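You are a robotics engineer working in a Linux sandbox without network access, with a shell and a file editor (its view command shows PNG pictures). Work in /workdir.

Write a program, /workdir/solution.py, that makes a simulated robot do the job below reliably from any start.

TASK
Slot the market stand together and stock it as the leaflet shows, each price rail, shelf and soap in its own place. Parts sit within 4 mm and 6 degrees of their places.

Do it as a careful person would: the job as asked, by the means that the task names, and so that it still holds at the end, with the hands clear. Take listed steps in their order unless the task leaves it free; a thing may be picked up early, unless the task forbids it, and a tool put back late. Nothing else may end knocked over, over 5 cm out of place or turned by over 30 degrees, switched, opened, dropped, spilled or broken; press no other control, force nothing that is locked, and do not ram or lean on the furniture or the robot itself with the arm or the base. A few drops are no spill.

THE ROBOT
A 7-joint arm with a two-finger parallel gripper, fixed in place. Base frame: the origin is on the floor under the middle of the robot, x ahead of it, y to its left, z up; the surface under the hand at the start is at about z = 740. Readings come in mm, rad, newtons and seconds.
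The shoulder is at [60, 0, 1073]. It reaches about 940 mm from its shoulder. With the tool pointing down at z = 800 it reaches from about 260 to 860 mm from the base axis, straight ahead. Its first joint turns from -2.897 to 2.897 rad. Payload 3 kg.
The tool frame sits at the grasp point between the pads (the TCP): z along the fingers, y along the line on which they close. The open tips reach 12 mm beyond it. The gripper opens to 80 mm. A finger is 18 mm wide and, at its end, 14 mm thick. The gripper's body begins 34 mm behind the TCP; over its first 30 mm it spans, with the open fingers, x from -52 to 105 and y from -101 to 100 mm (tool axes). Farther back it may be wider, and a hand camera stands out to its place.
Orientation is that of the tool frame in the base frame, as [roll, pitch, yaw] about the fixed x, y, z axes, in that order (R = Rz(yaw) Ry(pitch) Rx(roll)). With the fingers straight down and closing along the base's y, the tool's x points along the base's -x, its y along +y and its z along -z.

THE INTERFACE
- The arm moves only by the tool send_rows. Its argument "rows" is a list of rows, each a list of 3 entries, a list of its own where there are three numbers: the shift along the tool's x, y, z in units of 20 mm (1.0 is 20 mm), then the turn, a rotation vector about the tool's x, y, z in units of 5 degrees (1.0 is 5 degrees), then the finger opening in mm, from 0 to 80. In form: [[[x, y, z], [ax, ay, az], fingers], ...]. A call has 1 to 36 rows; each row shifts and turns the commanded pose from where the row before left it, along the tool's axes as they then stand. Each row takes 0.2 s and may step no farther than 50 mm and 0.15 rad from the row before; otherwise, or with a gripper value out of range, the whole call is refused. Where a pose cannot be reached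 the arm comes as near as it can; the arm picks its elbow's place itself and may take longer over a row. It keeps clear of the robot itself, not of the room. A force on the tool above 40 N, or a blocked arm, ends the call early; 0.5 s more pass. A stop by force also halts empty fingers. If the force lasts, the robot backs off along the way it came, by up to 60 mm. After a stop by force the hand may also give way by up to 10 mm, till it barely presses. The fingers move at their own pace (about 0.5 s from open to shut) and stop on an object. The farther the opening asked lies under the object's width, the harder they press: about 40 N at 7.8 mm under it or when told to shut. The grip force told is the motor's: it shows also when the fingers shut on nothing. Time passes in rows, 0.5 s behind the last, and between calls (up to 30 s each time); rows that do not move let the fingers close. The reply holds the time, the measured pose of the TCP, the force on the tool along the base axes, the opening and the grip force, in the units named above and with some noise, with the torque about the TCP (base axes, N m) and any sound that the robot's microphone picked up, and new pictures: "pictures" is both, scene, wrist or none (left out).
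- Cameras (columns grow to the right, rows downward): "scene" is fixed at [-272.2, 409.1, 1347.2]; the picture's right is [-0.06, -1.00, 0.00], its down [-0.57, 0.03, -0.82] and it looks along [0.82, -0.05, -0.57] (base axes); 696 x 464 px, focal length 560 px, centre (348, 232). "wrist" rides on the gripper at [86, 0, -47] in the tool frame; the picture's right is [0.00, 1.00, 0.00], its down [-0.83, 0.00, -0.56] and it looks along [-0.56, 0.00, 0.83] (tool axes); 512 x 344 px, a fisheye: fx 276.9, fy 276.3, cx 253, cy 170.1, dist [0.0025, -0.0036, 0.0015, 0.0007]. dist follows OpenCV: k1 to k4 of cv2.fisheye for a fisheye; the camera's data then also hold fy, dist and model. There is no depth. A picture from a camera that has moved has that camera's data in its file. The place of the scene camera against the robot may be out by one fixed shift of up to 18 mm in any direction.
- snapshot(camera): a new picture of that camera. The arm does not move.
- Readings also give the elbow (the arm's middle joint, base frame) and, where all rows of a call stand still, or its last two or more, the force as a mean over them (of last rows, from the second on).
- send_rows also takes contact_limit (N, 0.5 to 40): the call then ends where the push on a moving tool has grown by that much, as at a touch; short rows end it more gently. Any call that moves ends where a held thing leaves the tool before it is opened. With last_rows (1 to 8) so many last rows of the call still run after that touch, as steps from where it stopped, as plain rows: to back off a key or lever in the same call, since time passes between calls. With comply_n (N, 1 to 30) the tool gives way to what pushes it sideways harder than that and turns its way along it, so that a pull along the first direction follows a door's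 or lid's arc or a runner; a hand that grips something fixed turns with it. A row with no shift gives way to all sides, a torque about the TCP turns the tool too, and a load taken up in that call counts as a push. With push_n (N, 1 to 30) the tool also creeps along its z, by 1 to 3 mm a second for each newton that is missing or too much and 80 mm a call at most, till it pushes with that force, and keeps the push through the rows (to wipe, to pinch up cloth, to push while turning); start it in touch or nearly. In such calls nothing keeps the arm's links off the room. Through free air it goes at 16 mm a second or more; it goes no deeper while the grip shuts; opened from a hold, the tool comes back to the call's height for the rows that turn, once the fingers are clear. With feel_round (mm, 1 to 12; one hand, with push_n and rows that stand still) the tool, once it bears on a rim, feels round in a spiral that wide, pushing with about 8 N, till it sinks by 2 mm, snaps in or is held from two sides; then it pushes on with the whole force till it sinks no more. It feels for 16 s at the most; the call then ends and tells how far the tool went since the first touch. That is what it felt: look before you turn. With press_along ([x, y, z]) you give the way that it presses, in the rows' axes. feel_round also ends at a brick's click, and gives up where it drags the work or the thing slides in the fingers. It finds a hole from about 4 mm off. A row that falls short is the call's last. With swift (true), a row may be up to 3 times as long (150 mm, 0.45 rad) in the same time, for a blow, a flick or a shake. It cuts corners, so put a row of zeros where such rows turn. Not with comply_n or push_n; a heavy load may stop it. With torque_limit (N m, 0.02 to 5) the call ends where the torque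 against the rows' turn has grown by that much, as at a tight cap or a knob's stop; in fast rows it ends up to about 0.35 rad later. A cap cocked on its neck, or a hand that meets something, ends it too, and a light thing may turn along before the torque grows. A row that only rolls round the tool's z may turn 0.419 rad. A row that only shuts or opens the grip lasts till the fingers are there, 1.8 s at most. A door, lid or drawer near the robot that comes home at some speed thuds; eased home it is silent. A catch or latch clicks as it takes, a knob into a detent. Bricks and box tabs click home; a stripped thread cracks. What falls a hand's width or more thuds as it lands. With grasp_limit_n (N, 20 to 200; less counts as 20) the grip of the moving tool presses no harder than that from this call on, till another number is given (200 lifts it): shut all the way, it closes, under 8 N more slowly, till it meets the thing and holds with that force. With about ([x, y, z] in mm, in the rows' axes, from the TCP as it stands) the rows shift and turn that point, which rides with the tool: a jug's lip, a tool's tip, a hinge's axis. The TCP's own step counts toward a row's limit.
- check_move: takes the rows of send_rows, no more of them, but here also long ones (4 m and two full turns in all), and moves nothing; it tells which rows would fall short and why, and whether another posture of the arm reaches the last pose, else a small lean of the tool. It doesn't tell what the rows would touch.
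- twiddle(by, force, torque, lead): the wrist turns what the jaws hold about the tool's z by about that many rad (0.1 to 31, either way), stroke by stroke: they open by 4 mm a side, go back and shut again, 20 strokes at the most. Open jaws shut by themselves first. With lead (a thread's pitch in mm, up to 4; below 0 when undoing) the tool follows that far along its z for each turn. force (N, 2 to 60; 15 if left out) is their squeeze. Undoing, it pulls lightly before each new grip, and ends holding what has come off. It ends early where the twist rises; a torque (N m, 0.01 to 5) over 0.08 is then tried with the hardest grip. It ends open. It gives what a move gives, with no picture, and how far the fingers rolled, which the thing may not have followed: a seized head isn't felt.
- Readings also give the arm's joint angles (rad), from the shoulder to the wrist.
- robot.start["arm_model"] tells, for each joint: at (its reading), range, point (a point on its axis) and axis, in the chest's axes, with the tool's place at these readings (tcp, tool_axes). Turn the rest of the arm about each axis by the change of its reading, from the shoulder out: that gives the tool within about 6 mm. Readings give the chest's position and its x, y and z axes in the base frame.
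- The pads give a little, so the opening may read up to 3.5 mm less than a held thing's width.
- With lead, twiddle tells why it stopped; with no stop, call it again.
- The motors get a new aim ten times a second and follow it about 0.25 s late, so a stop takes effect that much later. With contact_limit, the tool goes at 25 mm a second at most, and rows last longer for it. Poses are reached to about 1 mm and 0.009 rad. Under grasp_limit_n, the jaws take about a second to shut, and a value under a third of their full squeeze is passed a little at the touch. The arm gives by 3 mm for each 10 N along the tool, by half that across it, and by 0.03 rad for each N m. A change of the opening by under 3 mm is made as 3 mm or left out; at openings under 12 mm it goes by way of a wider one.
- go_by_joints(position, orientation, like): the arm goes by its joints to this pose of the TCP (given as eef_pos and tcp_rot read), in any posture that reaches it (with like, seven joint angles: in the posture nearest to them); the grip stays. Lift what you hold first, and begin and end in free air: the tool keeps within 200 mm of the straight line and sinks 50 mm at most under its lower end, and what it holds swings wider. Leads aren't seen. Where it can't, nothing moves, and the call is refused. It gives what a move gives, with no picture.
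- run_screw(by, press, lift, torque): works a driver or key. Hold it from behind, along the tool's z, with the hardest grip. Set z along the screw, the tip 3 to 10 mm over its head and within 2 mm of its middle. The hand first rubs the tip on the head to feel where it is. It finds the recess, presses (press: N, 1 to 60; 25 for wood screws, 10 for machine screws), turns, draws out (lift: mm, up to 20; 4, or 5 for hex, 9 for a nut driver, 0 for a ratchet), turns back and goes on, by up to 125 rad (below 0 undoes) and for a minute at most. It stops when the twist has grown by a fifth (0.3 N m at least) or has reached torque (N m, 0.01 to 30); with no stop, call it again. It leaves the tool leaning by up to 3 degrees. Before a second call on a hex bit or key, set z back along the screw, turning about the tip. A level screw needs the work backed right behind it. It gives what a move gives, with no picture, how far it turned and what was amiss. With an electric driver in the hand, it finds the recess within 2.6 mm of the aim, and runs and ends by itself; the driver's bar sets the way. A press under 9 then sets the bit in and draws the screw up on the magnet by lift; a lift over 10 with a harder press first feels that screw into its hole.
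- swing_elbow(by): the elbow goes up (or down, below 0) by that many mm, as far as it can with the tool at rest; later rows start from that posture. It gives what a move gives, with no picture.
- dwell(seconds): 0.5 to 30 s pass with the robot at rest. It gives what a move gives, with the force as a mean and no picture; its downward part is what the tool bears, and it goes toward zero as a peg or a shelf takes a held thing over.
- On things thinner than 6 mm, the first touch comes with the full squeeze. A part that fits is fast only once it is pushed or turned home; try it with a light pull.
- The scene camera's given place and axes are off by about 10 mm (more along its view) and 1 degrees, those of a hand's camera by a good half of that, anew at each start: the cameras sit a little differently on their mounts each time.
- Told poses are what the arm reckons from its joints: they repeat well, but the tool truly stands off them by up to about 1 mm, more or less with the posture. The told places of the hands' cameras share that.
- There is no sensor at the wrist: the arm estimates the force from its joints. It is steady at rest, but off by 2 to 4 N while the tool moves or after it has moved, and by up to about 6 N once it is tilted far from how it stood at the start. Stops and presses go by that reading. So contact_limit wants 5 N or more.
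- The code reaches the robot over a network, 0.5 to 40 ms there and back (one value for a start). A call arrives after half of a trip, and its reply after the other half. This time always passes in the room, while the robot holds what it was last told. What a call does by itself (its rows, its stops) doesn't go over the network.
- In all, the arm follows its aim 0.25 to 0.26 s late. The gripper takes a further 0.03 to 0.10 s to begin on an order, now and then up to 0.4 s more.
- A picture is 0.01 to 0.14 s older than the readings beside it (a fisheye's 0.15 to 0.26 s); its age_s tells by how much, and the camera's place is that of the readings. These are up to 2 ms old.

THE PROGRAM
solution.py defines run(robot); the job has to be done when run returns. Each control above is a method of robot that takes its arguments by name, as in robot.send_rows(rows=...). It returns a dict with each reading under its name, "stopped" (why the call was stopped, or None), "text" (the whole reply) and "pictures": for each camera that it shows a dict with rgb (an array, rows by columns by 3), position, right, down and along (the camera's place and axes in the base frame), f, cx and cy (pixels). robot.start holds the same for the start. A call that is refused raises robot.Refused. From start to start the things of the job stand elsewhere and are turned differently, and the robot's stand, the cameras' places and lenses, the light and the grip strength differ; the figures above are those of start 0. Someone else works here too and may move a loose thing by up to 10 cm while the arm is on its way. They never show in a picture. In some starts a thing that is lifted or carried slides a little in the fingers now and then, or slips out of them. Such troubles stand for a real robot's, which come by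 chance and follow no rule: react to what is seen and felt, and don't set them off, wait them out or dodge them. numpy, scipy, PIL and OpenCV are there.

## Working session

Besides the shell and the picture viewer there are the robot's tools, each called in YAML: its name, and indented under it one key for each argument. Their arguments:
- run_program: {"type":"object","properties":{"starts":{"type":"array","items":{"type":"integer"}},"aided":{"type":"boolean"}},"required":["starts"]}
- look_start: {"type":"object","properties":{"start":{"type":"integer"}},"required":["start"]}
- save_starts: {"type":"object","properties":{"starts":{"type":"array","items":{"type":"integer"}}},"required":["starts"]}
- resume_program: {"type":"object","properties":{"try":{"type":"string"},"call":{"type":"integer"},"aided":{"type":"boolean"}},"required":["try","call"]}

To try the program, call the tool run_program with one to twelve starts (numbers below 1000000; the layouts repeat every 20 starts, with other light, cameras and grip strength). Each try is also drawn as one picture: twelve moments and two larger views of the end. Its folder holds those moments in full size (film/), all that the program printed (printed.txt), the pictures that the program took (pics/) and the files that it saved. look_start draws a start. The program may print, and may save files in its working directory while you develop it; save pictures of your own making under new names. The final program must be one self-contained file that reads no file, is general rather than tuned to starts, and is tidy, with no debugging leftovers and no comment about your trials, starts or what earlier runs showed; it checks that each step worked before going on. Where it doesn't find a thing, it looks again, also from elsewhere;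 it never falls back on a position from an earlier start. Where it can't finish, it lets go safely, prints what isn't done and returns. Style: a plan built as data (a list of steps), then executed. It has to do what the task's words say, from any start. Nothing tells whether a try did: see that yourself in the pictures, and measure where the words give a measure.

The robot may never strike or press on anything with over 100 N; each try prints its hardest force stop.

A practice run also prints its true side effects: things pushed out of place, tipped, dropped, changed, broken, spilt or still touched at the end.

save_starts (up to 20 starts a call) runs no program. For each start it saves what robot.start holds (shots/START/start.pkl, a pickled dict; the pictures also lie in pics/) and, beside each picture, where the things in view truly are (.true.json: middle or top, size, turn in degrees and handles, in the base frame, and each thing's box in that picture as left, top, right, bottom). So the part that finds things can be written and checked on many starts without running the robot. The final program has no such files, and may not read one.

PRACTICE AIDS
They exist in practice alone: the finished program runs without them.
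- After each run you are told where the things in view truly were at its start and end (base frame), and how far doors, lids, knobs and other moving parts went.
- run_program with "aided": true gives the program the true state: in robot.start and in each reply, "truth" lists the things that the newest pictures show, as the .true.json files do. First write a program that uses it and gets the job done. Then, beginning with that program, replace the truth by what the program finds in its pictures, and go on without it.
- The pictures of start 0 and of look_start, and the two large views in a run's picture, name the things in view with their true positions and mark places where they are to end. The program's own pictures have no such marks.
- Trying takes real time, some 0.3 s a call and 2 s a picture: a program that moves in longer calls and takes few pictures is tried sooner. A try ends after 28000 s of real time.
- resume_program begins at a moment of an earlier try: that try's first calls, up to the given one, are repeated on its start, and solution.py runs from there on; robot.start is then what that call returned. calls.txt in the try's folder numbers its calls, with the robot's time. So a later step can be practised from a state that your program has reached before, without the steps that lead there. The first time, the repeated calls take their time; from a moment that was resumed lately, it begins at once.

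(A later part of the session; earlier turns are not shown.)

```bash
cd /workdir; cat src/a_geometry.py src/b_shapes.py src/e_arm.py
```

```text
"""Slot the market stand together and stock it as its leaflet shows.

The hand camera is calibrated on the stand's base, every part is found by its colour and
measured by fitting its edges, and a plan of steps (part, seat) is carried out.  Each part
is measured again in the hand just above its seat, felt home, and checked by eye.
Lengths are in mm; a pose is a 4 x 4 matrix; a part's origin is the middle of its underside.
"""
import copy
import itertools
from contextlib import suppress
from dataclasses import dataclass, field
from functools import cache, cached_property

import cv2
import numpy as np
from scipy.ndimage import map_coordinates, maximum_filter1d
from scipy.spatial import ConvexHull, cKDTree
from scipy.spatial.transform import Rotation

# ---------------------------------------------------------------- poses

UP = np.array([0.0, 0.0, 1.0])
QUARTER_TURNS = [np.diag([0, 0, 0, 1.0]) + np.pad(R.round(), (0, 1)) for R in Rotation.create_group("O").as_matrix()]


def pose(x=0.0, y=0.0, z=0.0, yaw=0.0, pitch=0.0, roll=0.0):
    """A pose from a place and angles in degrees."""
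    T = np.eye(4)
    T[:3, :3] = Rotation.from_euler("xyz", [roll, pitch, yaw], degrees=True).as_matrix()
    T[:3, 3] = x, y, z
    return T


def twist(v):
    """A pose from a shift and a rotation vector; of several rows, one pose each."""
    T = np.zeros((*v.shape[:-1], 4, 4))
    T[..., :3, :3] = cv2.Rodrigues(v[3:])[0] if v.ndim == 1 else Rotation.from_rotvec(v[:, 3:]).as_matrix()
    T[..., :3, 3], T[..., 3, 3] = v[..., :3], 1.0
    return T


def untwist(T):
    return np.r_[T[:3, 3], Rotation.from_matrix(T[:3, :3]).as_rotvec()]


def inv(T):
    out = np.eye(4)
    out[:3, :3] = T[:3, :3].T
    out[:3, 3] = -T[:3, :3].T @ T[:3, 3]
    return out


def apply(T, points):
    return np.asarray(points, float) @ T[:3, :3].T + T[:3, 3]


def apply_each(poses, points):
    return points @ poses[:, :3, :3].transpose(0, 2, 1) + poses[:, None, :3, 3]


def shifted(T, by):
    """T moved along the base axes."""
    out = T.copy()
    out[:3, 3] += by
    return out


def raised(T, dz):
    return shifted(T, dz * UP)


def backed(T, by):
    """T moved back along its own z."""
    return shifted(T, -by * T[:3, 2])


def turned_about(point, turn):
    return shifted(turn, point - apply(turn, point))


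def between(A, B, s):
    """The pose a share s of the way from A to B."""
    return A @ twist(s * untwist(inv(A) @ B))


def yaw_of(T):
    return float(np.degrees(np.arctan2(T[1, 0], T[0, 0])))


def upright(T, z):
    return pose(T[0, 3], T[1, 3], z, yaw_of(T))


def turned_like(T, like):
    """T or T turned half round, whichever is nearer to `like`."""
    return T @ pose(yaw=180 * round(wrap(yaw_of(like) - yaw_of(T)) / 180))


def wrap(angle, period=360.0):
    return (angle + period / 2) % period - period / 2


def unit(v):
    return v / (np.linalg.norm(v, axis=-1, keepdims=True) + 1e-12)


def gap(A, B):
    """Distance between two poses' origins."""
    return float(np.linalg.norm(A[:3, 3] - B[:3, 3]))


def turn_between(A, B):
    return float(np.degrees(np.linalg.norm(untwist(inv(A) @ B)[3:])))


# ---------------------------------------------------------------- the parts' shapes

GROOVE_X = 96.0                       # the side panels stand this far from the middle
GROOVE_FLOOR, RACK_FLOOR = 5.0, 4.0
RISERS = (-90.0, -38.0, 14.0)         # where each step of a panel begins ...
TREADS = (51.0, 91.0, 131.0)          # ... and how high it is
POST_Y, POST_TOP, POST_SLOT_Y, POST_SLOT_FLOOR = 66.0, 191.0, 78.0, 171.0
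SLOT_AT, TAB_AT, TAB_HEIGHT, CHAMFER = 9.0, 25.0, 8.0, 1.2
RAIL_HEIGHT, SIGN_HEIGHT, SIGN_NOTCH = 34.0, 80.0, 16.0
SHELF_THICK, POCKET_RIM, POCKET_FLOOR = 9.0, 8.2, 4.4
POCKETS = {"tin": (-60.0, 0.0, 60.0), "soap": (-60.0, 0.0, 60.0), "candle": (-42.0, 42.0)}
PANEL_PITCH = 52.0                    # in their rack
FAR = 30.0                            # clearances count up to this
PLAN_SCALE = 0.342                    # of the leaflet's view from above


@dataclass
class Shape:
    """Boxes that fill a thing, points on its edges and coloured points on its faces.

    An edge row holds the point, the edge's direction, the normals of the two faces that
    meet there and a vector across each of these faces.
    """
    boxes: np.ndarray
    edges: np.ndarray
    paint: list = field(default_factory=list)
    round: bool = False
    colour: str = None                # beside every edge, if there is one such
    variants: tuple = ()              # shapes with other edges, where the light decides which ones show
    marks: np.ndarray = None          # rows of a point that marks its top end, and plain points beside that

    def __post_init__(self):
        self.boxes = np.array(self.boxes, float).reshape(-1, 2, 3)
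        self.low, self.high = self.boxes[:, 0].min(0), self.boxes[:, 1].max(0)
        self.middle = (self.low + self.high) / 2
        self.radius = float(np.linalg.norm(self.high - self.middle))

    @cached_property
    def skin(self):
        points = np.vstack([box_skin(*box, max(5.0, self.radius / 30)) for box in self.boxes])
        if self.round:
            points[:, :2] = unit(points[:, :2]) * abs(points[:, :2]).max(1, keepdims=True)
        return np.vstack([points, self.boxes.mean(1)])

    def distance(self, points):
        """How near the nearest of the points comes; below zero if it is inside."""
        near = np.ascontiguousarray(points.T)
        near = near[:, (abs(near - self.middle[:, None]) < (self.high - self.middle + FAR)[:, None]).all(0)]
        if self.round:
            near = np.array([np.hypot(*near[:2]), 0 * near[0], near[2]])
        low, high = self.boxes.transpose(1, 2, 0)[..., None]
        out = np.array([np.maximum(a - p, p - b) for p, a, b in zip(near, low, high)])
        deepest = out.max(0).min(initial=FAR)
        return float(deepest if deepest <= 0 else np.sqrt((np.maximum(out, 0) ** 2).sum(0).min(initial=FAR ** 2)))

    def lowest(self, T):
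        """The height of its lowest point at the pose T."""
        halves = np.diff(self.boxes, axis=1)[:, 0] / 2
        drops = halves @ abs(T[2, :3])
        if self.round:
            drops = halves[:, 0] * np.linalg.norm(T[2, :2]) + halves[:, 2] * abs(T[2, 2])
        return float((apply(T, self.boxes.mean(1))[:, 2] - drops).min())

    def laid(self, turn, z):
        """The pose with that turn in which its middle is over the origin and its lowest point at the height z."""
        T = shifted(turn, -apply(turn, self.middle))
        return raised(T, z - self.lowest(T))


def lattice(low, high, step):
    axes = [np.linspace(a, b, int(np.ceil((b - a) / step)) + 1) for a, b in zip(low, high)]
    return np.stack(np.meshgrid(*axes, indexing="ij"), -1).reshape(-1, len(axes))


def box_skin(low, high, step=9.0):
    points = lattice(low, high, step)
    return points[((points == low) | (points == high)).any(1)]


def edge(a, b, normals, across, margin=1.5, least=4):
    length = np.linalg.norm(b - a)
    margin = min(margin, length / 2)
    count = 1 if length < 3 else max(least, int(length / 3))
    at = margin + (length - 2 * margin) * (np.arange(count) + 0.5) / count
    along = (b - a) / length
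    return [[a + s * along, along, *normals, *across] for s in at]


def prism(outline, axis, low, high, smooth=False, hole=False, least=4):
    """Edges of an anticlockwise outline drawn out along an axis; of a hole, those round its floor."""
    others = [i for i in range(3) if i != axis]
    up = np.eye(3)[axis]
    corners = np.zeros((len(outline), 3))
    corners[:, others] = outline
    sides = np.roll(corners, -1, 0) - corners
    normals = np.zeros_like(sides)
    normals[:, others] = unit(sides[:, others[::-1]] * [1, -1]) * (-1 if hole else 1)
    depth, rows = (high - low) * up, []
    for i, (a, side, n) in enumerate(zip(corners, sides, normals)):
        if hole:
            rows += edge(a + high * up, a + side + high * up, (up, n), (0 * n, 0 * n))
            rows += edge(a + low * up, a + side + low * up, (n, n), (8 * n, 8 * n))
            continue
        rows += edge(a + high * up, a + side + high * up, (up, n), (-8 * n, -depth))
        rows += edge(a + low * up, a + side + low * up, (-up, n), (-8 * n, depth))
        flat = smooth or n @ normals[i - 1] > 0.9
        across = (0 * side, 0 * side) if flat else (side, -sides[i - 1])
        rows += edge(a + low * up, a + high * up, (n, normals[i - 1]), across, 1.0, least)
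    return np.array(rows)


def chamfered(outline, sizes):
    """The outline with each corner cut off by its size."""
    outline = np.array(outline, float)
    before, after = unit(np.roll(outline, 1, 0) - outline), unit(np.roll(outline, -1, 0) - outline)
    return np.array([point for corner, size, *sides in zip(outline, sizes, before, after)
                     for point in ([corner + size * side for side in sides] if size else [corner])])


def oblong(x, y, width, depth):
    return np.array([[-1, -1], [1, -1], [1, 1], [-1, 1]]) * [width / 2, depth / 2] + [x, y]


def circle(x, radius, count=56):
    angles = 2 * np.pi * np.arange(count) / count
    return np.c_[x + radius * np.cos(angles), radius * np.sin(angles)]


def level(outline, z):
    return np.c_[outline, np.full(len(outline), z)]


def base_shape():
    top = lattice((-116, -94, 20), (116, 94, 20), 22)
    ends = np.vstack([lattice((x, -84, 20), (x, 84, 20), 14) for x in (-GROOVE_X, GROOVE_X)])
    around = box_skin(np.array([-130.0, -108, 0]), np.array([130.0, 108, 40]), 20)
    around = around[(around[:, 2] == 20)] * [1, 1, 0.5]
    paint = [("walnut", top[abs(abs(top[:, 0]) - GROOVE_X) > 8], 1.0), ("dark", ends, 0.3),
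             ("table", around, 0.7)]
    return Shape([(-122, -100, 0), (122, 100, 20)], prism(oblong(0, 0, 244, 200), 2, 0, 20), paint)


def panel_shape():
    top, boxes = [], []
    for y, z in zip(RISERS, TREADS):
        slot, tab, floor = y + SLOT_AT, y + TAB_AT, z - RAIL_HEIGHT / 2
        top += [(y, z), (slot - 3.3, z), (slot - 3.3, floor), (slot + 3.3, floor), (slot + 3.3, z),
                (tab - 8, z), (tab - 8, z + TAB_HEIGHT), (tab + 8, z + TAB_HEIGHT), (tab + 8, z),
                (y + 52, z)]
    floor = POST_SLOT_FLOOR
    top += [(POST_Y, POST_TOP), (74.7, POST_TOP), (74.7, floor), (81.3, floor), (81.3, POST_TOP),
            (90, POST_TOP)]
    for (y0, z0), (y1, _) in zip(top, top[1:]):
        if y1 > y0:
            boxes.append([(-3, y0, 0), (3, y1, z0)])
    inside = np.vstack([lattice((0, a[1] + 2, b[2] - 3), (0, b[1] - 2, b[2] - 3), 8) for a, b in boxes]
                       + [lattice((0, y, 26), (0, y, z), 16)
                          for y, z in ((-87, 45), (-35, 85), (17, 125), (69, 185), (87, 185))])
    beside = np.vstack([lattice((0, y + 8, z + 22), (0, y + 40, z + 22), 10)
                        for y, z in zip(RISERS, TREADS)] + [lattice((0, 98, 30), (0, 98, 190), 16)])
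    leads = CHAMFER * np.array([0, 1, 0, 0, 1, 0, 1, 1, 0, 0] * 3 + [0, 1, 0, 0, 1, 0, 0, 0])
    edges = prism(chamfered([*top, (90, 0), (-90, 0)], leads)[::-1], 0, -3, 3)
    return Shape(boxes, edges, [("birch", inside, 1.0), ("birch", beside, -0.3)], colour="birch")


def plate_shape(colour, height, notch, arch=0.0):
    """A price rail or the sign: a plate along x with two notches in its lower edge."""
    foot = [(-112, 0)]
    for x in (-GROOVE_X, GROOVE_X):
        foot += [(x - 3.3, 0), (x - 3.3, notch), (x + 3.3, notch), (x + 3.3, 0)]
    xs = 112 * np.cos(np.linspace(0, np.pi, 13 if arch else 2))
    zs = height - arch * (1 - np.sqrt(1 - (xs / 112) ** 2))
    boxes = [[(x1, -3, 0), (x0, 3, min(z0, z1))] for x0, x1, z0, z1 in zip(xs, xs[1:], zs, zs[1:])]
    edges = prism(np.array(foot + [(112, 0)] + list(zip(xs, zs))), 1, -3, 3, least=12)
    brow = height - arch - 2
    inside = lattice((-109, 0, brow), (109, 0, brow), 6)
    if arch:
        inside = np.vstack([inside, lattice((-50, 0, height - 5), (50, 0, height - 5), 10)])
    beyond = np.array([(s * x, 0, brow) for s in (-1, 1) for x in (116, 120, 124)])
    return Shape(boxes, edges, [(colour, inside, 1.0), (colour, beyond, -0.2)], colour=colour)


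def shelf_shape(ware):
    """Its walnut top shows no edge against its own walnut sides, but they do against the birch below."""
    pockets = [oblong(x, 0, 41.7, 21.6) if ware == "soap" else circle(x, 18.6 if ware == "tin" else 20.5)
               for x in POCKETS[ware]]
    outer = prism(oblong(0, 0, 230, 50), 2, 0, SHELF_THICK)
    upper, lower = outer[:, 2, 2] > 0.5, outer[:, 2, 2] < -0.5
    seam = outer[upper].copy()
    seam[:, 0, 2], seam[:, 2], seam[:, 4], seam[:, 5] = POCKET_FLOOR, seam[:, 3], 4 * UP, -5 * UP
    outer[upper, 4:], outer[lower, 5] = 0, 5 * UP
    edges = [outer, seam, *(prism(p, 2, POCKET_FLOOR, POCKET_RIM, hole=True) for p in pockets)]
    top = lattice((-111, -22, SHELF_THICK), (111, 22, SHELF_THICK), 7.5)
    inward = np.max([[cv2.pointPolygonTest(p.astype(np.float32), (x, y), True) for x, y, _ in top]
                     for p in pockets], 0)
    paint = [("walnut", top[inward < -2], 0.6), ("birch", top[inward > 3] - 2 * UP, 0.6),
             ("birch", top[inward < -2], -0.6)]
    half = pockets[0][:, 1].max()
    xs = [-115, *(f(p[:, 0]) for p in pockets for f in (min, max)), 115]
    boxes = [[(-115, -25, 0), (115, 25, POCKET_FLOOR)]]
    boxes += [[(-115, y0, 0), (115, y1, POCKET_RIM)] for y0, y1 in ((-25, -half), (half, 25))]
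    boxes += [[(x0, -25, 0), (x1, 25, POCKET_RIM)] for x0, x1 in zip(xs[::2], xs[1::2])]
    return Shape(boxes, np.vstack(edges), paint)


def soap_shape(colour):
    inside = lattice((-18, -8, 4), (18, 8, 45), 12)
    beside = level(circle(0, 1, 16) * [29, 17], 46)
    scallops = np.array([[(x, y, 44.0), (x, y, 38.5)] for x in range(-16, 17, 8) for y in (-10, 10)])
    return Shape([(-20, -10, 0), (20, 10, 46)], prism(oblong(0, 0, 39.1, 19.2), 2, 1.6, 45.7),
                 [(colour, inside, 1.2), (colour, beside, -0.3)], colour=colour, marks=scallops)


def candle_shape():
    """The outer or the inner edge of its bevelled top shows, as the light falls."""
    box, variants = [(-20, -20, 0), (20, 20, 43.5)], []
    for radius, z in ((20.0, 42.6), (18.8, 43.8)):
        edges = prism(circle(0, 19.8), 2, 2.3, 43.2, smooth=True)
        edges[edges[:, 2, 2] > 0.5, 0] = level(np.roll(circle(0, radius, 112), -1, 0)[::2], z)
        variants.append(Shape(box, edges, colour="lilac"))
    inside = np.vstack([level(circle(0, r, 12), z) for r, z in ((18, 5), (18, 24), (18, 43), (8, 43))])
    wick = np.array([[(0, 0, z), *level(circle(0, 3, 6), z)] for z in range(46, 51)])
    return Shape(box, variants[0].edges, [("lilac", inside, 1.2), ("lilac", level(circle(0, 26, 16), 43), -0.3)],
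                 True, "lilac", tuple(variants), wick)


def disc(radius, z):
    """The edge round a flat patch of colour that faces up."""
    edges = prism(circle(0, radius), 2, 0, z, smooth=True)
    edges = edges[edges[:, 2, 2] > 0.5]
    edges[:, 3], edges[:, 4:] = UP, 6 * edges[:, 3:4]
    return edges


def tin_shape():
    """Its metal mirrors what is round it; so the label shows, or the lid in a glare, and at times the body."""
    box, label, body = [(-18, -18, 0), (18, 18, 22.5)], disc(16.05, 22.7), prism(circle(0, 17.6), 2, 0.8, 21, smooth=True)
    inside = np.vstack([level(circle(0, r, 14), 22) for r in (14, 11, 6)])
    variants = (Shape(box, label, colour="label"), Shape(box, disc(17.7, 21.6), colour="label"),
                Shape(box, np.vstack([label, body[body[:, 2, 2] < 0.5]])))
    return Shape(box, label, [("label", inside, 1.2), ("label", level(circle(0, 23, 16), 22), -1.0)],
                 True, "label", variants)


def leaflet_shape():
    """The board, about the middle of its view from above, which lies in the x-y plane."""
    rim = oblong(0, 0, 244 * PLAN_SCALE, 200 * PLAN_SCALE)
    ring = np.vstack([np.linspace(a, b, 8) for a, b in zip(rim, np.roll(rim, 1, 0))])
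    edges = prism(rim, 2, -1, 0)
    edges = edges[edges[:, 2, 2] > 0.5]
    edges[:, 3], edges[:, 4:] = UP, 6 * edges[:, 3:4]
    dots = PLAN_SCALE * np.array([(x, y + TAB_AT, 0) for x in (-54, -48, 48, 54) for y in RISERS])
    paint = [("ink", level(0.9 * ring, 0), 0.4), ("paper", level(1.14 * ring, 0), 0.4), ("ware", dots, 0.4)]
    return Shape([(-315, -50, -8), (113, 300, -0.5)], edges, paint)


def block(width, depth, height):
    return Shape([(-width / 2, -depth / 2, 0), (width / 2, depth / 2, height)],
                 prism(oblong(0, 0, width, depth), 2, 0, height))


def edges_at(edges, T):
    return edges @ T[:3, :3].T + np.outer(np.eye(6)[0], T[:3, 3])


def joined(pieces):
    """One shape from pairs of a shape and its pose, all square to each other."""
    boxes, edges, paint = [], [], []
    for shape, T in pieces:
        boxes.append(np.sort(apply(T, shape.boxes), axis=1))
        edges.append(edges_at(shape.edges, T))
        paint += [(colour, apply(T, points), weight / len(pieces)) for colour, points, weight in shape.paint]
    return Shape(np.vstack(boxes), np.vstack(edges), paint)


def panel_pair_shape():
    """Both panels, as they stand in their rack."""
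    shape = joined([(panel_shape(), pose(x, 0, RACK_FLOOR)) for x in (-PANEL_PITCH / 2, PANEL_PITCH / 2)])
    rack = [lattice((x, -94, 20), (x, 94, 20), 16) for x in (-38, 38)] + [lattice((-16, -94, 20), (16, -60, 20), 12)]
    shape.paint.append(("grey", np.vstack(rack), 0.6))
    return shape


SOAPS = ("green", "pink", "blue")
RAIL_COLOUR = {"tin": "yellow", "soap": "teal", "candle": "purple"}
SHAPES = {
    "base": base_shape(),
    "panel": panel_shape(),
    "sign": plate_shape("rose", SIGN_HEIGHT, SIGN_NOTCH, arch=20.0),
    "candle": candle_shape(),
    "tin": tin_shape(),
    "leaflet": leaflet_shape(),
    "panel pair": panel_pair_shape(),
    **{f"{ware} rail": plate_shape(colour, RAIL_HEIGHT, RAIL_HEIGHT / 2) for ware, colour in RAIL_COLOUR.items()},
    **{f"{ware} shelf": shelf_shape(ware) for ware in POCKETS},
    **{f"{colour} soap": soap_shape(colour) for colour in SOAPS},
}


@cache
def hand_shape(opening):
    """The gripper in the tool frame: body, cameras, wrist and fingers."""
    boxes = [[(-22, -101, -60), (22, 101, -34)], [(-32, -103, -125), (32, 103, -60)],
             [(-55, -48, -125), (-22, 48, -52)], [(68, -17, -75), (106, 17, -33)],
             [(32, -10, -125), (90, 10, -75)], [(-65, -65, -300), (65, 65, -125)]]
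    for side in (-1, 1):
        for inner, outer, half, z0, z1 in ((0, 14, 9, -8, 12), (5, 20, 10, -15, -8), (8, 27, 11, -34, -15)):
            y0, y1 = sorted((side * (opening / 2 + inner), side * (opening / 2 + outer)))
            boxes.append([(-half, y0, z0), (half, y1, z1)])
    return Shape(boxes, np.zeros((0, 6, 3)))


@dataclass(eq=False)
class Thing:
    kind: str
    shape: Shape
    T: np.ndarray
    seat: np.ndarray = None       # its pose in the base's frame, once it has been put there
    level: bool = True            # whether its height and tilt are known from what it rests on

    @property
    def family(self):
        return self.kind.split()[-1]

    @property
    def middle(self):
        return apply(self.T, self.shape.middle)


def clearance(shape, T, things):
    """The room between a shape at T and the things."""
    middle, back = apply(T, shape.middle), inv(T)
    points = [apply(back @ thing.T, thing.shape.skin) for thing in things
              if np.linalg.norm(thing.middle - middle) < thing.shape.radius + shape.radius + FAR]
    return shape.distance(np.vstack(points)) if points else FAR


# ---------------------------------------------------------------- the arm

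SHOULDER = np.array([60.0, 0.0, 1073.0])
DOWN = pose(pitch=180)
CAMERA_AT, CAMERA_DIP = np.array([86.0, 0.0, -47.0]), 55.8
FINGER_TIP, UPPER_ARM, FOREARM = 12.0, 327.0, 393.0
FOREARM_SHAPE = Shape([(-52, -52, -52), (52, 52, 330)], np.zeros((0, 6, 3)))


def hand_pose(point, heading, lean=0.0):
    """The tool at a point, its camera facing along `heading`, its body leaning to the camera's side."""
    return pose(*point, yaw=heading, pitch=-lean) @ DOWN


def bearing_of(point):
    return float(np.degrees(np.arctan2(point[1] - SHOULDER[1], point[0] - SHOULDER[0])))


def toward_robot(T, step=90):
    """A thing's pose, turned by steps until its y axis points most nearly away from the robot."""
    return T @ pose(yaw=step * np.round(wrap(bearing_of(T[:3, 3]) - 90 - yaw_of(T)) / step))


def wrist_of(T):
    """For a tool pose, the middle of the wrist and the wrist's turn."""
    x, y, _ = (SHOULDER - T[:3, 3]) @ T[:3, :3]
    turn = np.arctan2(y, x)
    return apply(T, (88 * np.cos(turn), 88 * np.sin(turn), -207)), np.degrees(turn)


def forearm_slope(wrist):
    """How steeply the forearm rises from the wrist to the elbow, in degrees."""
    stretch = np.linalg.norm(wrist - SHOULDER)
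    bend = np.arccos(np.clip((stretch ** 2 + FOREARM ** 2 - UPPER_ARM ** 2) / (2 * stretch * FOREARM), -1, 1))
    return np.degrees(bend + np.arcsin((SHOULDER[2] - wrist[2]) / stretch))


def forearm_pose(T):
    wrist = wrist_of(T)[0]
    return pose(*wrist, bearing_of(wrist), forearm_slope(wrist) - 90)


def reach_margin(T):
    """How far a tool pose lies within the arm's reach and its wrist's turn and bend, in mm or degrees."""
    wrist, turn = wrist_of(T)
    stretch = np.linalg.norm(wrist - SHOULDER)
    outward = np.degrees(np.arctan2(T[:2, 2] @ unit((wrist - SHOULDER)[:2]), -T[2, 2]))
    bend = 78 - forearm_slope(wrist) - outward
    return float(min(715 - stretch, stretch - 235, 152 - abs(wrap(turn - 45)), 2 * (bend + 24)))


def to_polar(T):
    """Radius, bearing and height, the heading against the bearing, pitch and roll."""
    roll, pitch, yaw = Rotation.from_matrix((T @ DOWN)[:3, :3]).as_euler("xyz", degrees=True)
    bearing = bearing_of(T[:3, 3])
    radius = np.linalg.norm((T[:3, 3] - SHOULDER)[:2])
    return np.array([radius, bearing, T[2, 3], wrap(yaw - bearing - 45) + 45, pitch, roll])


def from_polar(radius, bearing, z, spin, pitch, roll):
    return pose(*SHOULDER[:2], 0, bearing) @ pose(radius, 0, z, spin, pitch, roll) @ DOWN


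def within_reach(polar):
    """The same polar pose, drawn in or pushed out until the arm reaches it."""
    polar = polar.copy()
    while reach_margin(from_polar(*polar)) < 3 and abs(polar[0] - 550) > 10:
        polar[0] += 8 * np.sign(550 - polar[0])
    return polar


def polar_steps(a, b, step=30.0):
    """Polar poses from one to another, with both ends."""
    change = abs(b - a)
    length = np.linalg.norm([change[0], np.radians(change[1]) * max(a[0], b[0]), change[2]])
    turn = np.linalg.norm([abs(b[1] + b[3] - a[1] - a[3]), change[4], change[5]])
    return np.linspace(a, b, int(max(length / step, turn / (step / 5))) + 2)


def nearest_reached(T):
    return from_polar(*within_reach(to_polar(T)))


class Trouble(Exception):
    """Something didn't go as planned."""


class Arm:
    def __init__(self, robot):
        self.robot, self.reading, self.opening = robot, robot.start, 80.0
        self.least_opening = -np.inf      # below this the fingers have lost what they held

    @property
    def tool(self):
        return pose(*self.reading["eef_pos"], *np.degrees(self.reading["tcp_rot"])[::-1])

    @property
    def empty(self):
        return self.reading["opening"] < self.least_opening

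    def follow(self, poses, pause=0, **limits):
        """Pass through the poses, one row each; False if something stopped the arm."""
        poses = [self.tool, *poses]
        steps = [untwist(inv(a) @ b) for a, b in zip(poses, poses[1:])] + [np.zeros(6)] * pause
        rows = [[(s[:3] / 20).tolist(), (np.degrees(s[3:]) / 5).tolist(), float(self.opening)] for s in steps]
        for first in range(0, len(rows), 36):
            try:
                self.reading = self.robot.send_rows(rows=rows[first:first + 36], pictures="none", **limits)
            except self.robot.Refused as refusal:
                raise Trouble(f"a move was refused: {refusal}") from refusal
            if self.empty:
                raise Trouble("it has slipped out of the fingers")
            if self.reading["stopped"]:
                return False
        if rows and "push_n" not in limits and gap(self.tool, poses[-1]) > 12:
            raise Trouble("the arm fell short")
        return True

    @property
    def twisted(self):
        """Whether the elbow or the wrist has wandered to one side."""
        return max(abs(self.reading["joint angles"][2]), abs(self.reading["joint angles"][4]) / 1.5) > 0.7

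    def untwist_at(self, goal):
        """Go to a pose in free air with the elbow up and the wrist straight."""
        like = [float(np.radians(bearing_of(goal[:3, 3]))), 0.0, 0.0, 2.1, 0.0, 1.0, 0.0]
        angles = Rotation.from_matrix(goal[:3, :3]).as_euler("xyz")
        with suppress(self.robot.Refused):
            self.reading = self.robot.go_by_joints(position=goal[:3, 3].tolist(), orientation=angles.tolist(), like=like)

    def line(self, goal, step=25.0, pause=1, **limits):
        start = self.tool
        count = int(max(gap(start, goal) / step, turn_between(start, goal) / 6)) + 1
        return self.follow([between(start, goal, (i + 1) / count) for i in range(count)], pause, **limits)

    def settle(self, goal):
        """Go to a pose nearby and take up what the joints leave over; False if something is in the way."""
        for _ in range(4):
            if gap(self.tool, goal) < 0.25 and turn_between(self.tool, goal) < 0.1:
                break
            if not self.line(goal, 5.0, contact_limit=12.0):
                return False
        return True

    def feel(self, goal, step=2.0, force=8.0):
        """Go slowly until something is touched; True if nothing was."""
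        return self.line(goal, step, 0, contact_limit=force)

    def feel_round(self):
        """Press down gently and circle until what is held sinks in."""
        self.follow([], 3, push_n=12, feel_round=4, press_along=(-UP @ self.tool[:3, :3]).tolist())

    def rise(self, height, step=12.0):
        return self.line(nearest_reached(raised(self.tool, height)), step)

    def back_off(self, distance):
        return self.line(nearest_reached(backed(self.tool, distance)), 12.0)

    def grip(self, opening, force=200.0):
        """Move the fingers; gives the opening that they reach."""
        self.opening, self.least_opening = opening, -np.inf
        self.follow([], 1, grasp_limit_n=force)
        self.follow([], 3)
        return self.reading["opening"]
```

```bash
cd /workdir; cat src/g_grips.py src/h_hand.py
```

```text
# ---------------------------------------------------------------- the plan and the grips

# How far above its seat a part is clear of it.
ENTRY = {"panel": 15.0, "rail": 34.0, "sign": 36.0, "shelf": 8.0, "candle": 4.0, "soap": 4.0, "tin": 4.0}
GOODS = ("candle", "soap", "tin")
LOOSE = (*GOODS, "sign")              # what can stand on the bare table
SHALLOW = 6.0                         # the cost of a shallow grip


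@dataclass(eq=False)
class Step:
    kind: str
    place: str
    seat: np.ndarray                  # in the base's frame
    guides: tuple                     # the parts that form the seat
    thing: Thing = None


def make_plan(wares, soaps):
    """The leaflet's steps, for the wares from the lowest tier up and the soaps from left to right."""
    tiers = {ware: (name, pose(0, y, GROOVE_FLOOR + z))
             for ware, name, y, z in zip(wares, ("lowest", "middle", "top"), RISERS, TREADS)}
    plan = [Step("panel", f"{side} groove", pose(x, 0, GROOVE_FLOOR), ("base",))
            for side, x in (("left", -GROOVE_X), ("right", GROOVE_X))]
    plan += [Step(f"{ware} rail", f"{name} slots", tier @ pose(0, SLOT_AT, -RAIL_HEIGHT), ("panel",))
             for ware, (name, tier) in tiers.items()]
    plan += [Step(f"{ware} shelf", f"{name} tabs", tier @ pose(0, TAB_AT), ("panel", f"{ware} rail"))
             for ware, (name, tier) in tiers.items()]
    plan += [Step("sign", "posts", pose(0, POST_SLOT_Y, GROOVE_FLOOR + POST_SLOT_FLOOR - SIGN_NOTCH), ("panel",))]
    goods = {"candle": ["candle"] * 2, "soap": [f"{colour} soap" for colour in soaps], "tin": ["tin"] * 3}
    for ware, kinds in goods.items():
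        name, tier = tiers[ware]
        plan += [Step(kind, f"pocket {i + 1} of the {name} shelf", tier @ pose(x, TAB_AT, POCKET_FLOOR),
                      (f"{ware} shelf",)) for i, (kind, x) in enumerate(zip(kinds, POCKETS[ware]))]
    return plan


@dataclass(eq=False)
class Grip:
    T: np.ndarray                     # the tool's pose in the part's frame
    width: float
    opening: float                    # before the grip and after it
    cost: float = 0.0
    least: float = 2.5                # the room that the hand needs


@cache
def usual_grips(kind):
    """Grips from above on a part that is the right way up; the deeper ones hold it better if it slides."""
    family, (width, _, height) = kind.split()[-1], SHAPES[kind].high - SHAPES[kind].low
    if family == "panel":
        grips = [Grip(hand_pose((0, y + TAB_AT, z - 3), 90, lean), 6, 26, (131 - z) / 20 + lean / 20)
                 for y, z in zip(RISERS, TREADS) for lean in (20, 28, 35, 42)]
    elif family == "rail":
        grips = [Grip(hand_pose((x, 0, z), heading), 6, opening, cost)
                 for x, heading in ((-37, 0), (37, 180)) for z, opening, cost in ((24, 14, 0), (29, 18, SHALLOW))]
    elif family == "sign":
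        grips = [Grip(hand_pose((side * x, 0, z - depth), 90 + 90 * side, lean), 6, 18, lean / 10 + SHALLOW * (not depth))
                 for side in (-1, 1) for x, z, lean in ((37, 71, 0), (44, 72, 20), (50, 72, 35)) for depth in (14, 0)]
    elif kind == "candle shelf":
        grips = [Grip(hand_pose((x, 0, FINGER_TIP + 2), heading), 50, 62) for x, heading in ((-37, 0), (37, 180))]
    elif family == "shelf":
        y, wall, opening = (-20.9, 8.3, 20) if kind == "tin shelf" else (-18.0, 14.1, 22)
        return [Grip(hand_pose((0, y, POCKET_FLOOR + FINGER_TIP + 1.2), heading), wall, opening) for heading in (0, 180)]
    else:
        heights = [(20.5, 0)] if family == "tin" else [(height - 16, 0), (height - 6, SHALLOW)]
        grips = [Grip(hand_pose((0, 0, z), 90, lean), width, width + 8, abs(lean - 15) / 10 + cost)
                 for lean in (0, 8, 15, 22) for z, cost in heights]
        if family == "soap":
            grips += [Grip(hand_pose((0, 0, z), 0, lean), 20, 30, 2 + cost) for lean in (0, 15) for z, cost in heights]
    part = [Thing(kind, SHAPES[kind], np.eye(4))]
    return [grip for grip in grips if clearance(hand_shape(max(26, round(grip.width) + 20)), grip.T, part) > 6]


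# Where else a part can be pinched: the point, the axis along which the fingers close, the width and the opening.
PINCHES = {
    "panel": [((0, 78, 158), 1, 24, 44), *(((0, y, z), 0, 6, 26) for y, z in ((-13, 85), (39, 125), (78, 165)))],
    "rail": [*(((x, 0, 17), 2, 34, 48) for x in (0, 50)), *(((x, 0, 27), 1, 6, 20) for x in (0, 50, 100))],
    "sign": [((87, 0, 37), 2, 73, 80), *(((x, 0, z), 1, 6, 20) for x, z in ((0, 72), (60, 68), (100, 58)))],
    "shelf": [((x, 0, 4.5), 1, 50, 64) for x in (0, 45, 90)],
    "soap": [((0, 0, z), axis, width, width + 10) for z in (18, 32) for axis, width in ((0, 40), (1, 20))],
    "candle": [((0, 0, z), 1, 40, 50) for z in (18, 32)],
    "tin": [((0, 0, z), 1, 36, 46) for z in (12, 20)],
}


@cache
def all_grips(kind):
    """Also the pinches, from each side on which the part may lie and at any lean."""
    shape, grips = SHAPES[kind], list(usual_grips(kind))
    part = [Thing(kind, shape, np.eye(4))]
    for (point, axis, width, opening), side in itertools.product(PINCHES[kind.split()[-1]], QUARTER_TURNS):
        for lean in (-52.5, -45, -30, -15, 0, 15, 22.5, 30, 45) if side[axis, 1] else ():
            tips = apply(hand_pose((0, 0, 0), 0, lean), [(-9, 0, FINGER_TIP), (9, 0, FINGER_TIP)])
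            frame = shifted(side, point)
            T = frame @ hand_pose((0, 0, max(0.0, shape.lowest(inv(frame)) + 0.8 - tips[:, 2].min())), 0, lean)
            if shape.round or clearance(hand_shape(opening), T, part) > -1 and clearance(hand_shape(100), T, part) > 2.5:
                lever = np.linalg.norm(point - shape.middle)
                grips.append(Grip(T, width, opening, 8 + abs(lean) / 15 + lever / 20, -0.5))
    return grips


@cache
def turns_of(kind):
    """The turns about its own upright that leave a part looking the same."""
    step = 15 if SHAPES[kind].round else 360 if kind == "panel" else 180
    return [pose(yaw=turn) for turn in range(0, 360, step)]


def hand_cost(bench, tool, grip, spare, *but):
    """How awkward it is to have a grip with the tool at that pose; infinite if it can't be had."""
    if tool[2, 2] > -0.35:
        return np.inf
    reach = min(reach_margin(near) for near in (tool, raised(tool, 35), backed(tool, 32)))
    if reach < 0:
        return np.inf
    cost = 15 / (reach + 4) + 20 * max(0.0, tool[2, 2] + 0.7)
    cost += 6 * sum(gap(tool, bad) < 12 and turn_between(tool, bad) < 10 for bad in bench.shunned)
    for near in (tool, raised(tool, 6), backed(tool, 20), raised(backed(tool, 20), 25), raised(tool, 40)):
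        room = bench.arm_room(near, grip.opening, *but, floor=-3.0)
        if room < grip.least + spare:
            return np.inf
        cost += 8 / (max(room, 0) + 1)
    return cost


def tipped(shape, T, grip, angle):
    """The pose T tipped onto an edge, about the line on which the fingers close, so that the hand leans less."""
    tool = T @ grip.T
    turned = tool @ pose(pitch=-np.sign(tool[2, 0]) * angle) @ inv(grip.T)
    return raised(turned, shape.lowest(T) - shape.lowest(turned))


class Place:
    """A pose that a thing has or may be given, and what each grip costs there."""

    def __init__(self, bench, thing, T, *ignored, spare=0.0):
        self.T, self.shape, self.poses = T, thing.shape, [T @ turn for turn in turns_of(thing.kind)]
        self.cost = lambda grip, T: hand_cost(bench, T @ grip.T, grip, spare, thing, *ignored)
        self.way = cache(self.best_way)

    def best_way(self, grip, tip=0.0):
        """The least cost, and the one of the thing's like poses that has it; maybe tipped, to settle when let go."""
        poses = [tipped(self.shape, T, grip, tip) for T in self.poses if abs(T[2] @ grip.T[:, 1]) < 0.1] if tip else self.poses
        return min(((self.cost(grip, T), T) for T in poses), key=lambda way: way[0], default=(np.inf, None))

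    def allows(self, grips):
        return any(self.cost(grip, T) < np.inf for grip in grips for T in self.poses)


@dataclass
class Move:
    cost: float
    grip: Grip
    start: np.ndarray                 # the part's poses
    end: np.ndarray


def link(start, end, grips, tips=(0.0,)):
    """The best move from one place to another; None if there is none."""
    moves = [Move(grip.cost + start.way(grip)[0] + end.way(grip, tip)[0] + tip / 4, grip, start.way(grip)[1], end.way(grip, tip)[1])
             for grip in grips if start.way(grip)[0] < np.inf for tip in tips]
    return min((move for move in moves if move.cost < np.inf), key=lambda move: move.cost, default=None)


def route(start, spots, grips, tips, leads_on):
    """The first of the fewest moves, from spot to spot, that end on one which leads on; None if there are none."""
    reached = [(start, None)]
    for _ in range(3):
        sources, reached, left = reached, [], []
        for spot in spots:
            first = next((first or move for source, first in sources
                          for move in [link(source, spot, grips, tips)] if move), None)
            if first is None:
                left.append(spot)
            elif leads_on(spot.T):
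                return first
            elif sum(np.allclose(other.T[2], spot.T[2], atol=0.1) for other, _ in reached) < 6:
                reached.append((spot, first))
        spots = left
    return None


def reachable(kind, T, margin):
    return any(min(reach_margin(T @ grip.T), reach_margin(raised(T @ grip.T, 35))) > margin
               for grip in usual_grips(kind))


def hook_poses(tip):
    """Tool poses that lean toward the robot, with the fingers' lowest edge at the origin of `tip`."""
    poses = [hand_pose((0, 0, 0), heading, lean) for heading, lean in ((-90, -20), (-90, -30), (-90, -40), (90, 15))]
    return [tip @ shifted(T, -min(apply(T, [(-9, 0, FINGER_TIP), (9, 0, FINGER_TIP)]), key=lambda p: p[2]))
            for T in poses]


# ---------------------------------------------------------------- measuring, taking and putting

NUDGES = (0, 0, 4, -4)
SEATED = spread_of(1, 1, 1, 0.7, 0.7, 0.7)


def in_place(thing, T):
    """Whether the pose T is, with some margin, as good as the thing's own."""
    off = untwist(inv(thing.T) @ T) * [1, 1, 1, 1, 1, not thing.shape.round]
    return np.linalg.norm(off[:3]) < 3.2 and np.linalg.norm(off[3:]) < np.radians(4.5)


class Handler(Bench):
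    """Takes parts and puts them down, by eye and by feel."""

    def stand(self):
        return [thing for thing in self.besides() if thing.seat is not None]

    def loose(self, families=LOOSE):
        return [thing for thing in self.besides() if thing.family in families and thing.seat is None]

    def fit_stand(self, views, parts, sigma, span=np.zeros(6), T=None):
        shape = joined([(part.shape, part.seat) for part in parts])
        T = self.base.T if T is None else T
        others = [Thing(t.kind, t.shape, t.T if t.seat is None else T @ t.seat) for t in self.besides(*parts)]
        if self.held:
            others += [Thing("held", self.held.shape, view.tool @ self.hold) for view in views]
        return fit_widely(views, shape, T, sigma, span, others)

    def move_stand(self, T):
        for part in self.stand():
            part.T = T @ part.seat

    def measure_stand(self, views):
        """Note where the stand is now; False if it has been moved."""
        known = self.base.T
        fit = self.fit_stand(views, self.stand(), RESTING * [0.6, 0.6, 1, 1, 1, 0.3])
        if fit.share < 0.75 or not fit.good:
            fit = self.find_stand()
        self.move_stand(upright(fit.T, self.table))
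        return gap(known, fit.T) < 8 and turn_between(known, fit.T) < 3

    def find_stand(self):
        """Look for the stand from farther off."""
        shape = joined([(part.shape, part.seat) for part in self.stand()])
        known, near, views = self.base.T, self.base.T[:2, 3], []
        for turns in ((-30, 30), (0, 70)):
            views += [self.look_at(self.base.middle, turn, 65, 400) for turn in turns]
            found = search(views, shape, pose(z=self.table), near - 135, near + 135, self.on_table, 3)
            best = best_of(self.fit_stand(views, self.stand(), RESTING, ASTRAY, turned_like(T, known))
                           for T in (known, *(T for _, T in found)))
            if best.good and best.share > 0.68:
                return best
        raise Trouble("the stand can't be made out")

    def measure(self, thing, views, span=ASTRAY):
        """Note where a thing at rest is now; False if the views don't show it there."""
        fit = fit_widely(views, thing.shape, thing.T, RESTING if thing.level else LEANING, span, self.besides(thing))
        if fit.good and fit.share > 0.63:
            thing.T = fit.T
            return True
        return False

    def measure_hold(self, view):
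        """Note how the held part sits between the fingers, where it may have slid or swung."""
        sigma = spread_of(1.5, 0.3, 1.5, 1.0 if self.held.family == "shelf" else 0.2, 1.5, 0.2)
        hand = Thing("hand", hand_shape(round(view.opening)), np.eye(4))
        views = [view.from_tool(), self.scene().from_tool()]

        def swung(angle):
            return fit_widely(views, self.held.shape, pose(pitch=angle) @ self.hold, sigma,
                              spread_of(12, 0, 12, 0, 10, 0), [hand], np.eye(4))

        fit = swung(0)
        if not fit.good:
            fit = best_of(swung(angle) for angle in range(-90, 91, 18))
            fit.share -= 0.15
        if fit.good:
            self.hold = fit.T

    def fit_freely(self, thing, views, starts):
        """The best fit of a thing near one of the poses, either way round; None if none is good."""
        shape, others = thing.shape, self.besides(thing)
        sigma, solid = spread_of(5, 5, 5, *[300 / shape.radius] * 3), [t for t in others if t.family != "rack"]

        def possible(fit):
            return (fit.count and clearance(shape, fit.T, solid) > -3.5 and shape.lowest(fit.T) > self.table - 6
                    and self.room(shape, fit.T, thing) < 15)

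        fits = filter(possible, (fit_edges(views, shape, T, sigma, others) for start in starts for T in flips(shape, start)))
        fits = [fit_widely(views, shape, right_end_up(views, shape, fit.T), sigma, 2 * sigma, others)
                for fit in sorted(fits, key=lambda fit: -fit.merit)[:3]]
        fits = [fit for fit in fits if fit.good and possible(fit)]
        return best_of(fits) if fits else None

    def guesses(self, thing, views, near, far):
        """Poses that a lost thing may have: the right way up within `far` of a point, or lying anyhow."""
        faded = [unexplained(view, self.besides(thing)) for view in views]
        heights = (0, 14, 26, 42, 64, 100) if thing.family == "shelf" else (REST_HEIGHT.get(thing.family, 0),)
        found = [T for z in heights for _, T in search(views if thing.family == "shelf" else faded, thing.shape,
                                                       pose(z=self.table + z), near - far, near + far, self.on_table, 3)]
        return search_freely(faded, thing.shape, self.table, self.on_table) + found

    def find_again(self, thing):
        """Look for a thing that may lie anyhow, round where it was last known and then all over the table."""
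        bearing, last = bearing_of(self.base.middle), np.r_[thing.middle[:2], self.table + 20]
        nearby = (self.look_at(last, turn, 65, 400) for turn in (-50, 0, 50))
        all_over = (self.look_down(radius, bearing + turn) for turn in (35, 5, -25) for radius in (400, 720))
        for looks, near, far in ((nearby, last, 200), (all_over, self.base.middle, 600)):
            views = list(looks)
            starts = self.guesses(thing, views, near[:2], far)
            if starts:
                fit = self.fit_freely(thing, views, starts)
                thing.T = fit.T if fit else starts[0]
                views = [self.look_at(thing.middle, turn, 58, 170 + thing.shape.radius) for turn in (65, 0, -65)]
                fit = self.fit_freely(thing, views, [thing.T, *self.guesses(thing, views, thing.T[:2, 3], 60)])
                if fit and fit.share > 0.65:
                    return self.note_pose(thing, views, fit)
        thing.T, thing.level = pose(*last[:2]), False     # on the floor, for all that is known
        raise Trouble(f"the {thing.kind} is nowhere to be seen")

    def note_pose(self, thing, views, fit):
        """Note a thing's pose: squarely at rest if the views bear that out, else as fitted."""
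        heights = {0.0, 20.0, REST_HEIGHT.get(thing.family, 0.0) * (fit.T[2, 2] > 0.9)}
        square = best_of(fit_edges(views, thing.shape, squared(thing.shape, fit.T, self.table + height), RESTING,
                                   self.besides(thing)) for height in heights)
        thing.level = square.merit > fit.merit - 0.15 * abs(fit.merit) - 5
        thing.T, self.close_views = square.T if thing.level else fit.T, {thing: views}

    def take(self, thing, move):
        """Look at a thing from just before it, grip it and lift it."""
        grip, thing.T, self.aim = move.grip, move.start, move.start @ move.grip.T
        self.straighten_arm()
        views, self.close_views = self.close_views.get(thing, []), {}
        if not views and not thing.level:
            views = [self.look_at(thing.middle, turn, 55, 250) for turn in (-40, 40)]
        for span, places in ((ASTRAY, ((85, 0), (32, 50), (32, 25))), (0 * ASTRAY, ((32, 0), (20, 25)))):
            hovers = [nearest_reached(raised(backed(thing.T @ grip.T, back), up)) for back, up in places]
            self.travel(max(hovers, key=lambda tool: min(self.hand_room(tool), 6)))
            if span.any():
                self.arm.grip(grip.opening)
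            views.append(self.picture())
            if not self.measure(thing, views, span):
                self.find_again(thing)
                raise Trouble(f"the {thing.kind} isn't where it was")
        seen = thing.T @ grip.T
        goal = raised(seen, max(0.0, self.table + 0.5 - hand_shape(round(grip.opening)).lowest(seen)))
        if self.arm_room(goal, grip.opening, thing, floor=-3.0) < grip.least - 2:
            raise Trouble(f"the {thing.kind} has been moved")
        self.arm.line(backed(goal, 22))
        if not self.arm.feel(goal, 3.0) and gap(self.arm.tool, goal) > 2.5:
            raise Trouble(f"the fingers met something on their way to the {thing.kind}")
        self.arm.settle(goal)
        if not -5 < self.arm.grip(0, 25 if thing.family in GOODS else 200) - grip.width < 4:
            self.arm.grip(grip.opening)
            self.arm.back_off(20)
            raise Trouble(f"the fingers missed the {thing.kind}")
        if thing.level and self.in_slot(thing.shape, thing.T):
            self.slots.append(upright(thing.T, self.table + RACK_FLOOR) @ pose(yaw=90 * (thing.kind == "panel")))
        slide = (inv(seen) @ self.arm.tool)[:3, 3] * [1, 0, 1]
        self.held, self.hold, self.grasp = thing, inv(grip.T @ pose(*slide)), grip
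        self.arm.least_opening = grip.width / 2
        if not self.arm.rise(30, 6.0):
            raise Trouble(f"the {thing.kind} didn't come up")

    def in_slot(self, shape, T):
        return abs(shape.lowest(T) - self.table - RACK_FLOOR) < 2

    def lower(self, goal, entry):
        """Feel the held part down to the pose `goal`, from `entry` above it; True once it is there."""
        tool = goal @ inv(self.hold)
        if gap(self.arm.tool, tool) > entry + 20:
            self.travel(raised(tool, entry + 8))
        if self.arm.settle(raised(tool, entry + 2)):
            self.arm.feel(raised(tool, -4), 1.5)
            if self.arm.tool[2, 3] - tool[2, 3] > 1.8:
                self.arm.feel_round()
            if self.arm.tool[2, 3] - tool[2, 3] < max(2.8, min(entry / 3, 6.0)):
                return True
        self.arm.rise(max(8.0, tool[2, 3] + entry + 8 - self.arm.tool[2, 3]), 6.0)
        return False

    def hover(self, goal, height):
        """Bring the held part that high over the pose `goal`, and measure its hold there."""
        self.aim = goal @ inv(self.hold)
        if reach_margin(self.aim) < -12 or self.arm_room(self.aim, self.grasp.width, floor=-3.0) < -2:
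            raise Trouble(f"the {self.held.kind} has shifted in the fingers")
        tool = nearest_reached(raised(self.aim, height))
        if gap(self.arm.tool, tool) > 60:
            self.travel(tool)
        elif not self.arm.feel(tool, 5.0, 12.0):
            self.arm.rise(10)
        view = self.picture()
        self.measure_hold(view)
        return view

    def let_go(self):
        self.arm.rise(0.7)
        thing, self.held = self.held, None
        thing.T = self.arm.tool @ self.hold
        self.arm.grip(self.grasp.opening)
        self.arm.back_off(20)
        self.arm.rise(25)

    def insert(self, step, seat):
        """Bring the held part over its seat, measure both, and feel it home."""
        entry = ENTRY[self.held.family]
        guides = [part for part in self.stand() if part.kind in step.guides]
        for height, nudge in [(50, None), *((8, nudge) for nudge in NUDGES)]:
            view = self.hover(self.base.T @ seat, entry + height)
            if not self.measure_stand([view]):
                raise Trouble("the stand has been moved")
            if nudge is not None:
                fit = self.fit_stand([view], guides, spread_of(1, 1, 0.3, 0.1, 0.1, 0.3))
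                if self.lower((fit.T if fit.good else self.base.T) @ pose(nudge) @ seat, entry):
                    return self.let_go()
        raise Trouble(f"the {step.kind} doesn't go in")

    def set_down(self, spot):
        """Stand the held part on something level, or in a slot."""
        thing, slotted = self.held, self.in_slot(self.held.shape, spot)
        entry, across = 18.0 if slotted else 4.0, np.eye(3)[np.argmin(thing.shape.high - thing.shape.low)]
        self.hover(spot, entry + 45)
        for nudge in NUDGES:
            self.hover(spot, entry + 8)
            if self.lower(spot @ pose(*nudge * across), entry):
                self.let_go()
                thing.T = squared(thing.shape, thing.T, thing.shape.lowest(spot))
                thing.level = spot[2, 2] > 0.99 or not slotted
                return
        raise Trouble(f"the {thing.kind} can't be set down there")

    def sits(self, thing, views):
        """Whether a part shows in its seat, in these views or further ones; if not, note where it shows."""
        for turn in (None, -45, 50):
            if turn is not None:
                views = [*views[-2:], self.look_at(thing.middle, turn, 50, 230)]
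            fit = fit_edges(views, thing.shape, thing.T, SEATED, self.besides(thing), (3, 2, 2, 2))
            if fit.good and fit.share > 0.7 and in_place(thing, fit.T):
                return True
        fit = fit_widely(views, thing.shape, thing.T, 4 * SEATED, 8 * SEATED, self.besides(thing))
        if fit.good and in_place(thing, fit.T):
            return True
        thing.T, thing.seat, thing.level = fit.T, None, False
        if not fit.good or fit.share < 0.7:
            with suppress(Trouble):
                self.find_again(thing)
        return False

    def drag(self, thing, tip, opening, distance):
        """Hook the fingers in at `tip`, a pose on the thing, and draw it that far toward the robot."""
        pull = -distance * tip[:3, 1]
        grip = Grip(np.eye(4), 0, opening, least=-1.0)
        cost, goal = min(((hand_cost(self, T, grip, 0), T) for T in hook_poses(tip)), key=lambda way: way[0])
        if cost == np.inf:
            raise Trouble(f"the {thing.kind} is out of reach")
        self.arm.grip(opening)
        self.travel(raised(goal, 25))
        self.arm.settle(raised(goal, 18))
        if not self.arm.feel(goal, 1.0, 6.0):
            self.arm.rise(1.2)
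        self.arm.feel(shifted(self.arm.tool, pull), 3.0, 25.0)
        self.arm.line(shifted(self.arm.tool, 3 * tip[:3, 1] + 35 * UP), 8.0)
```

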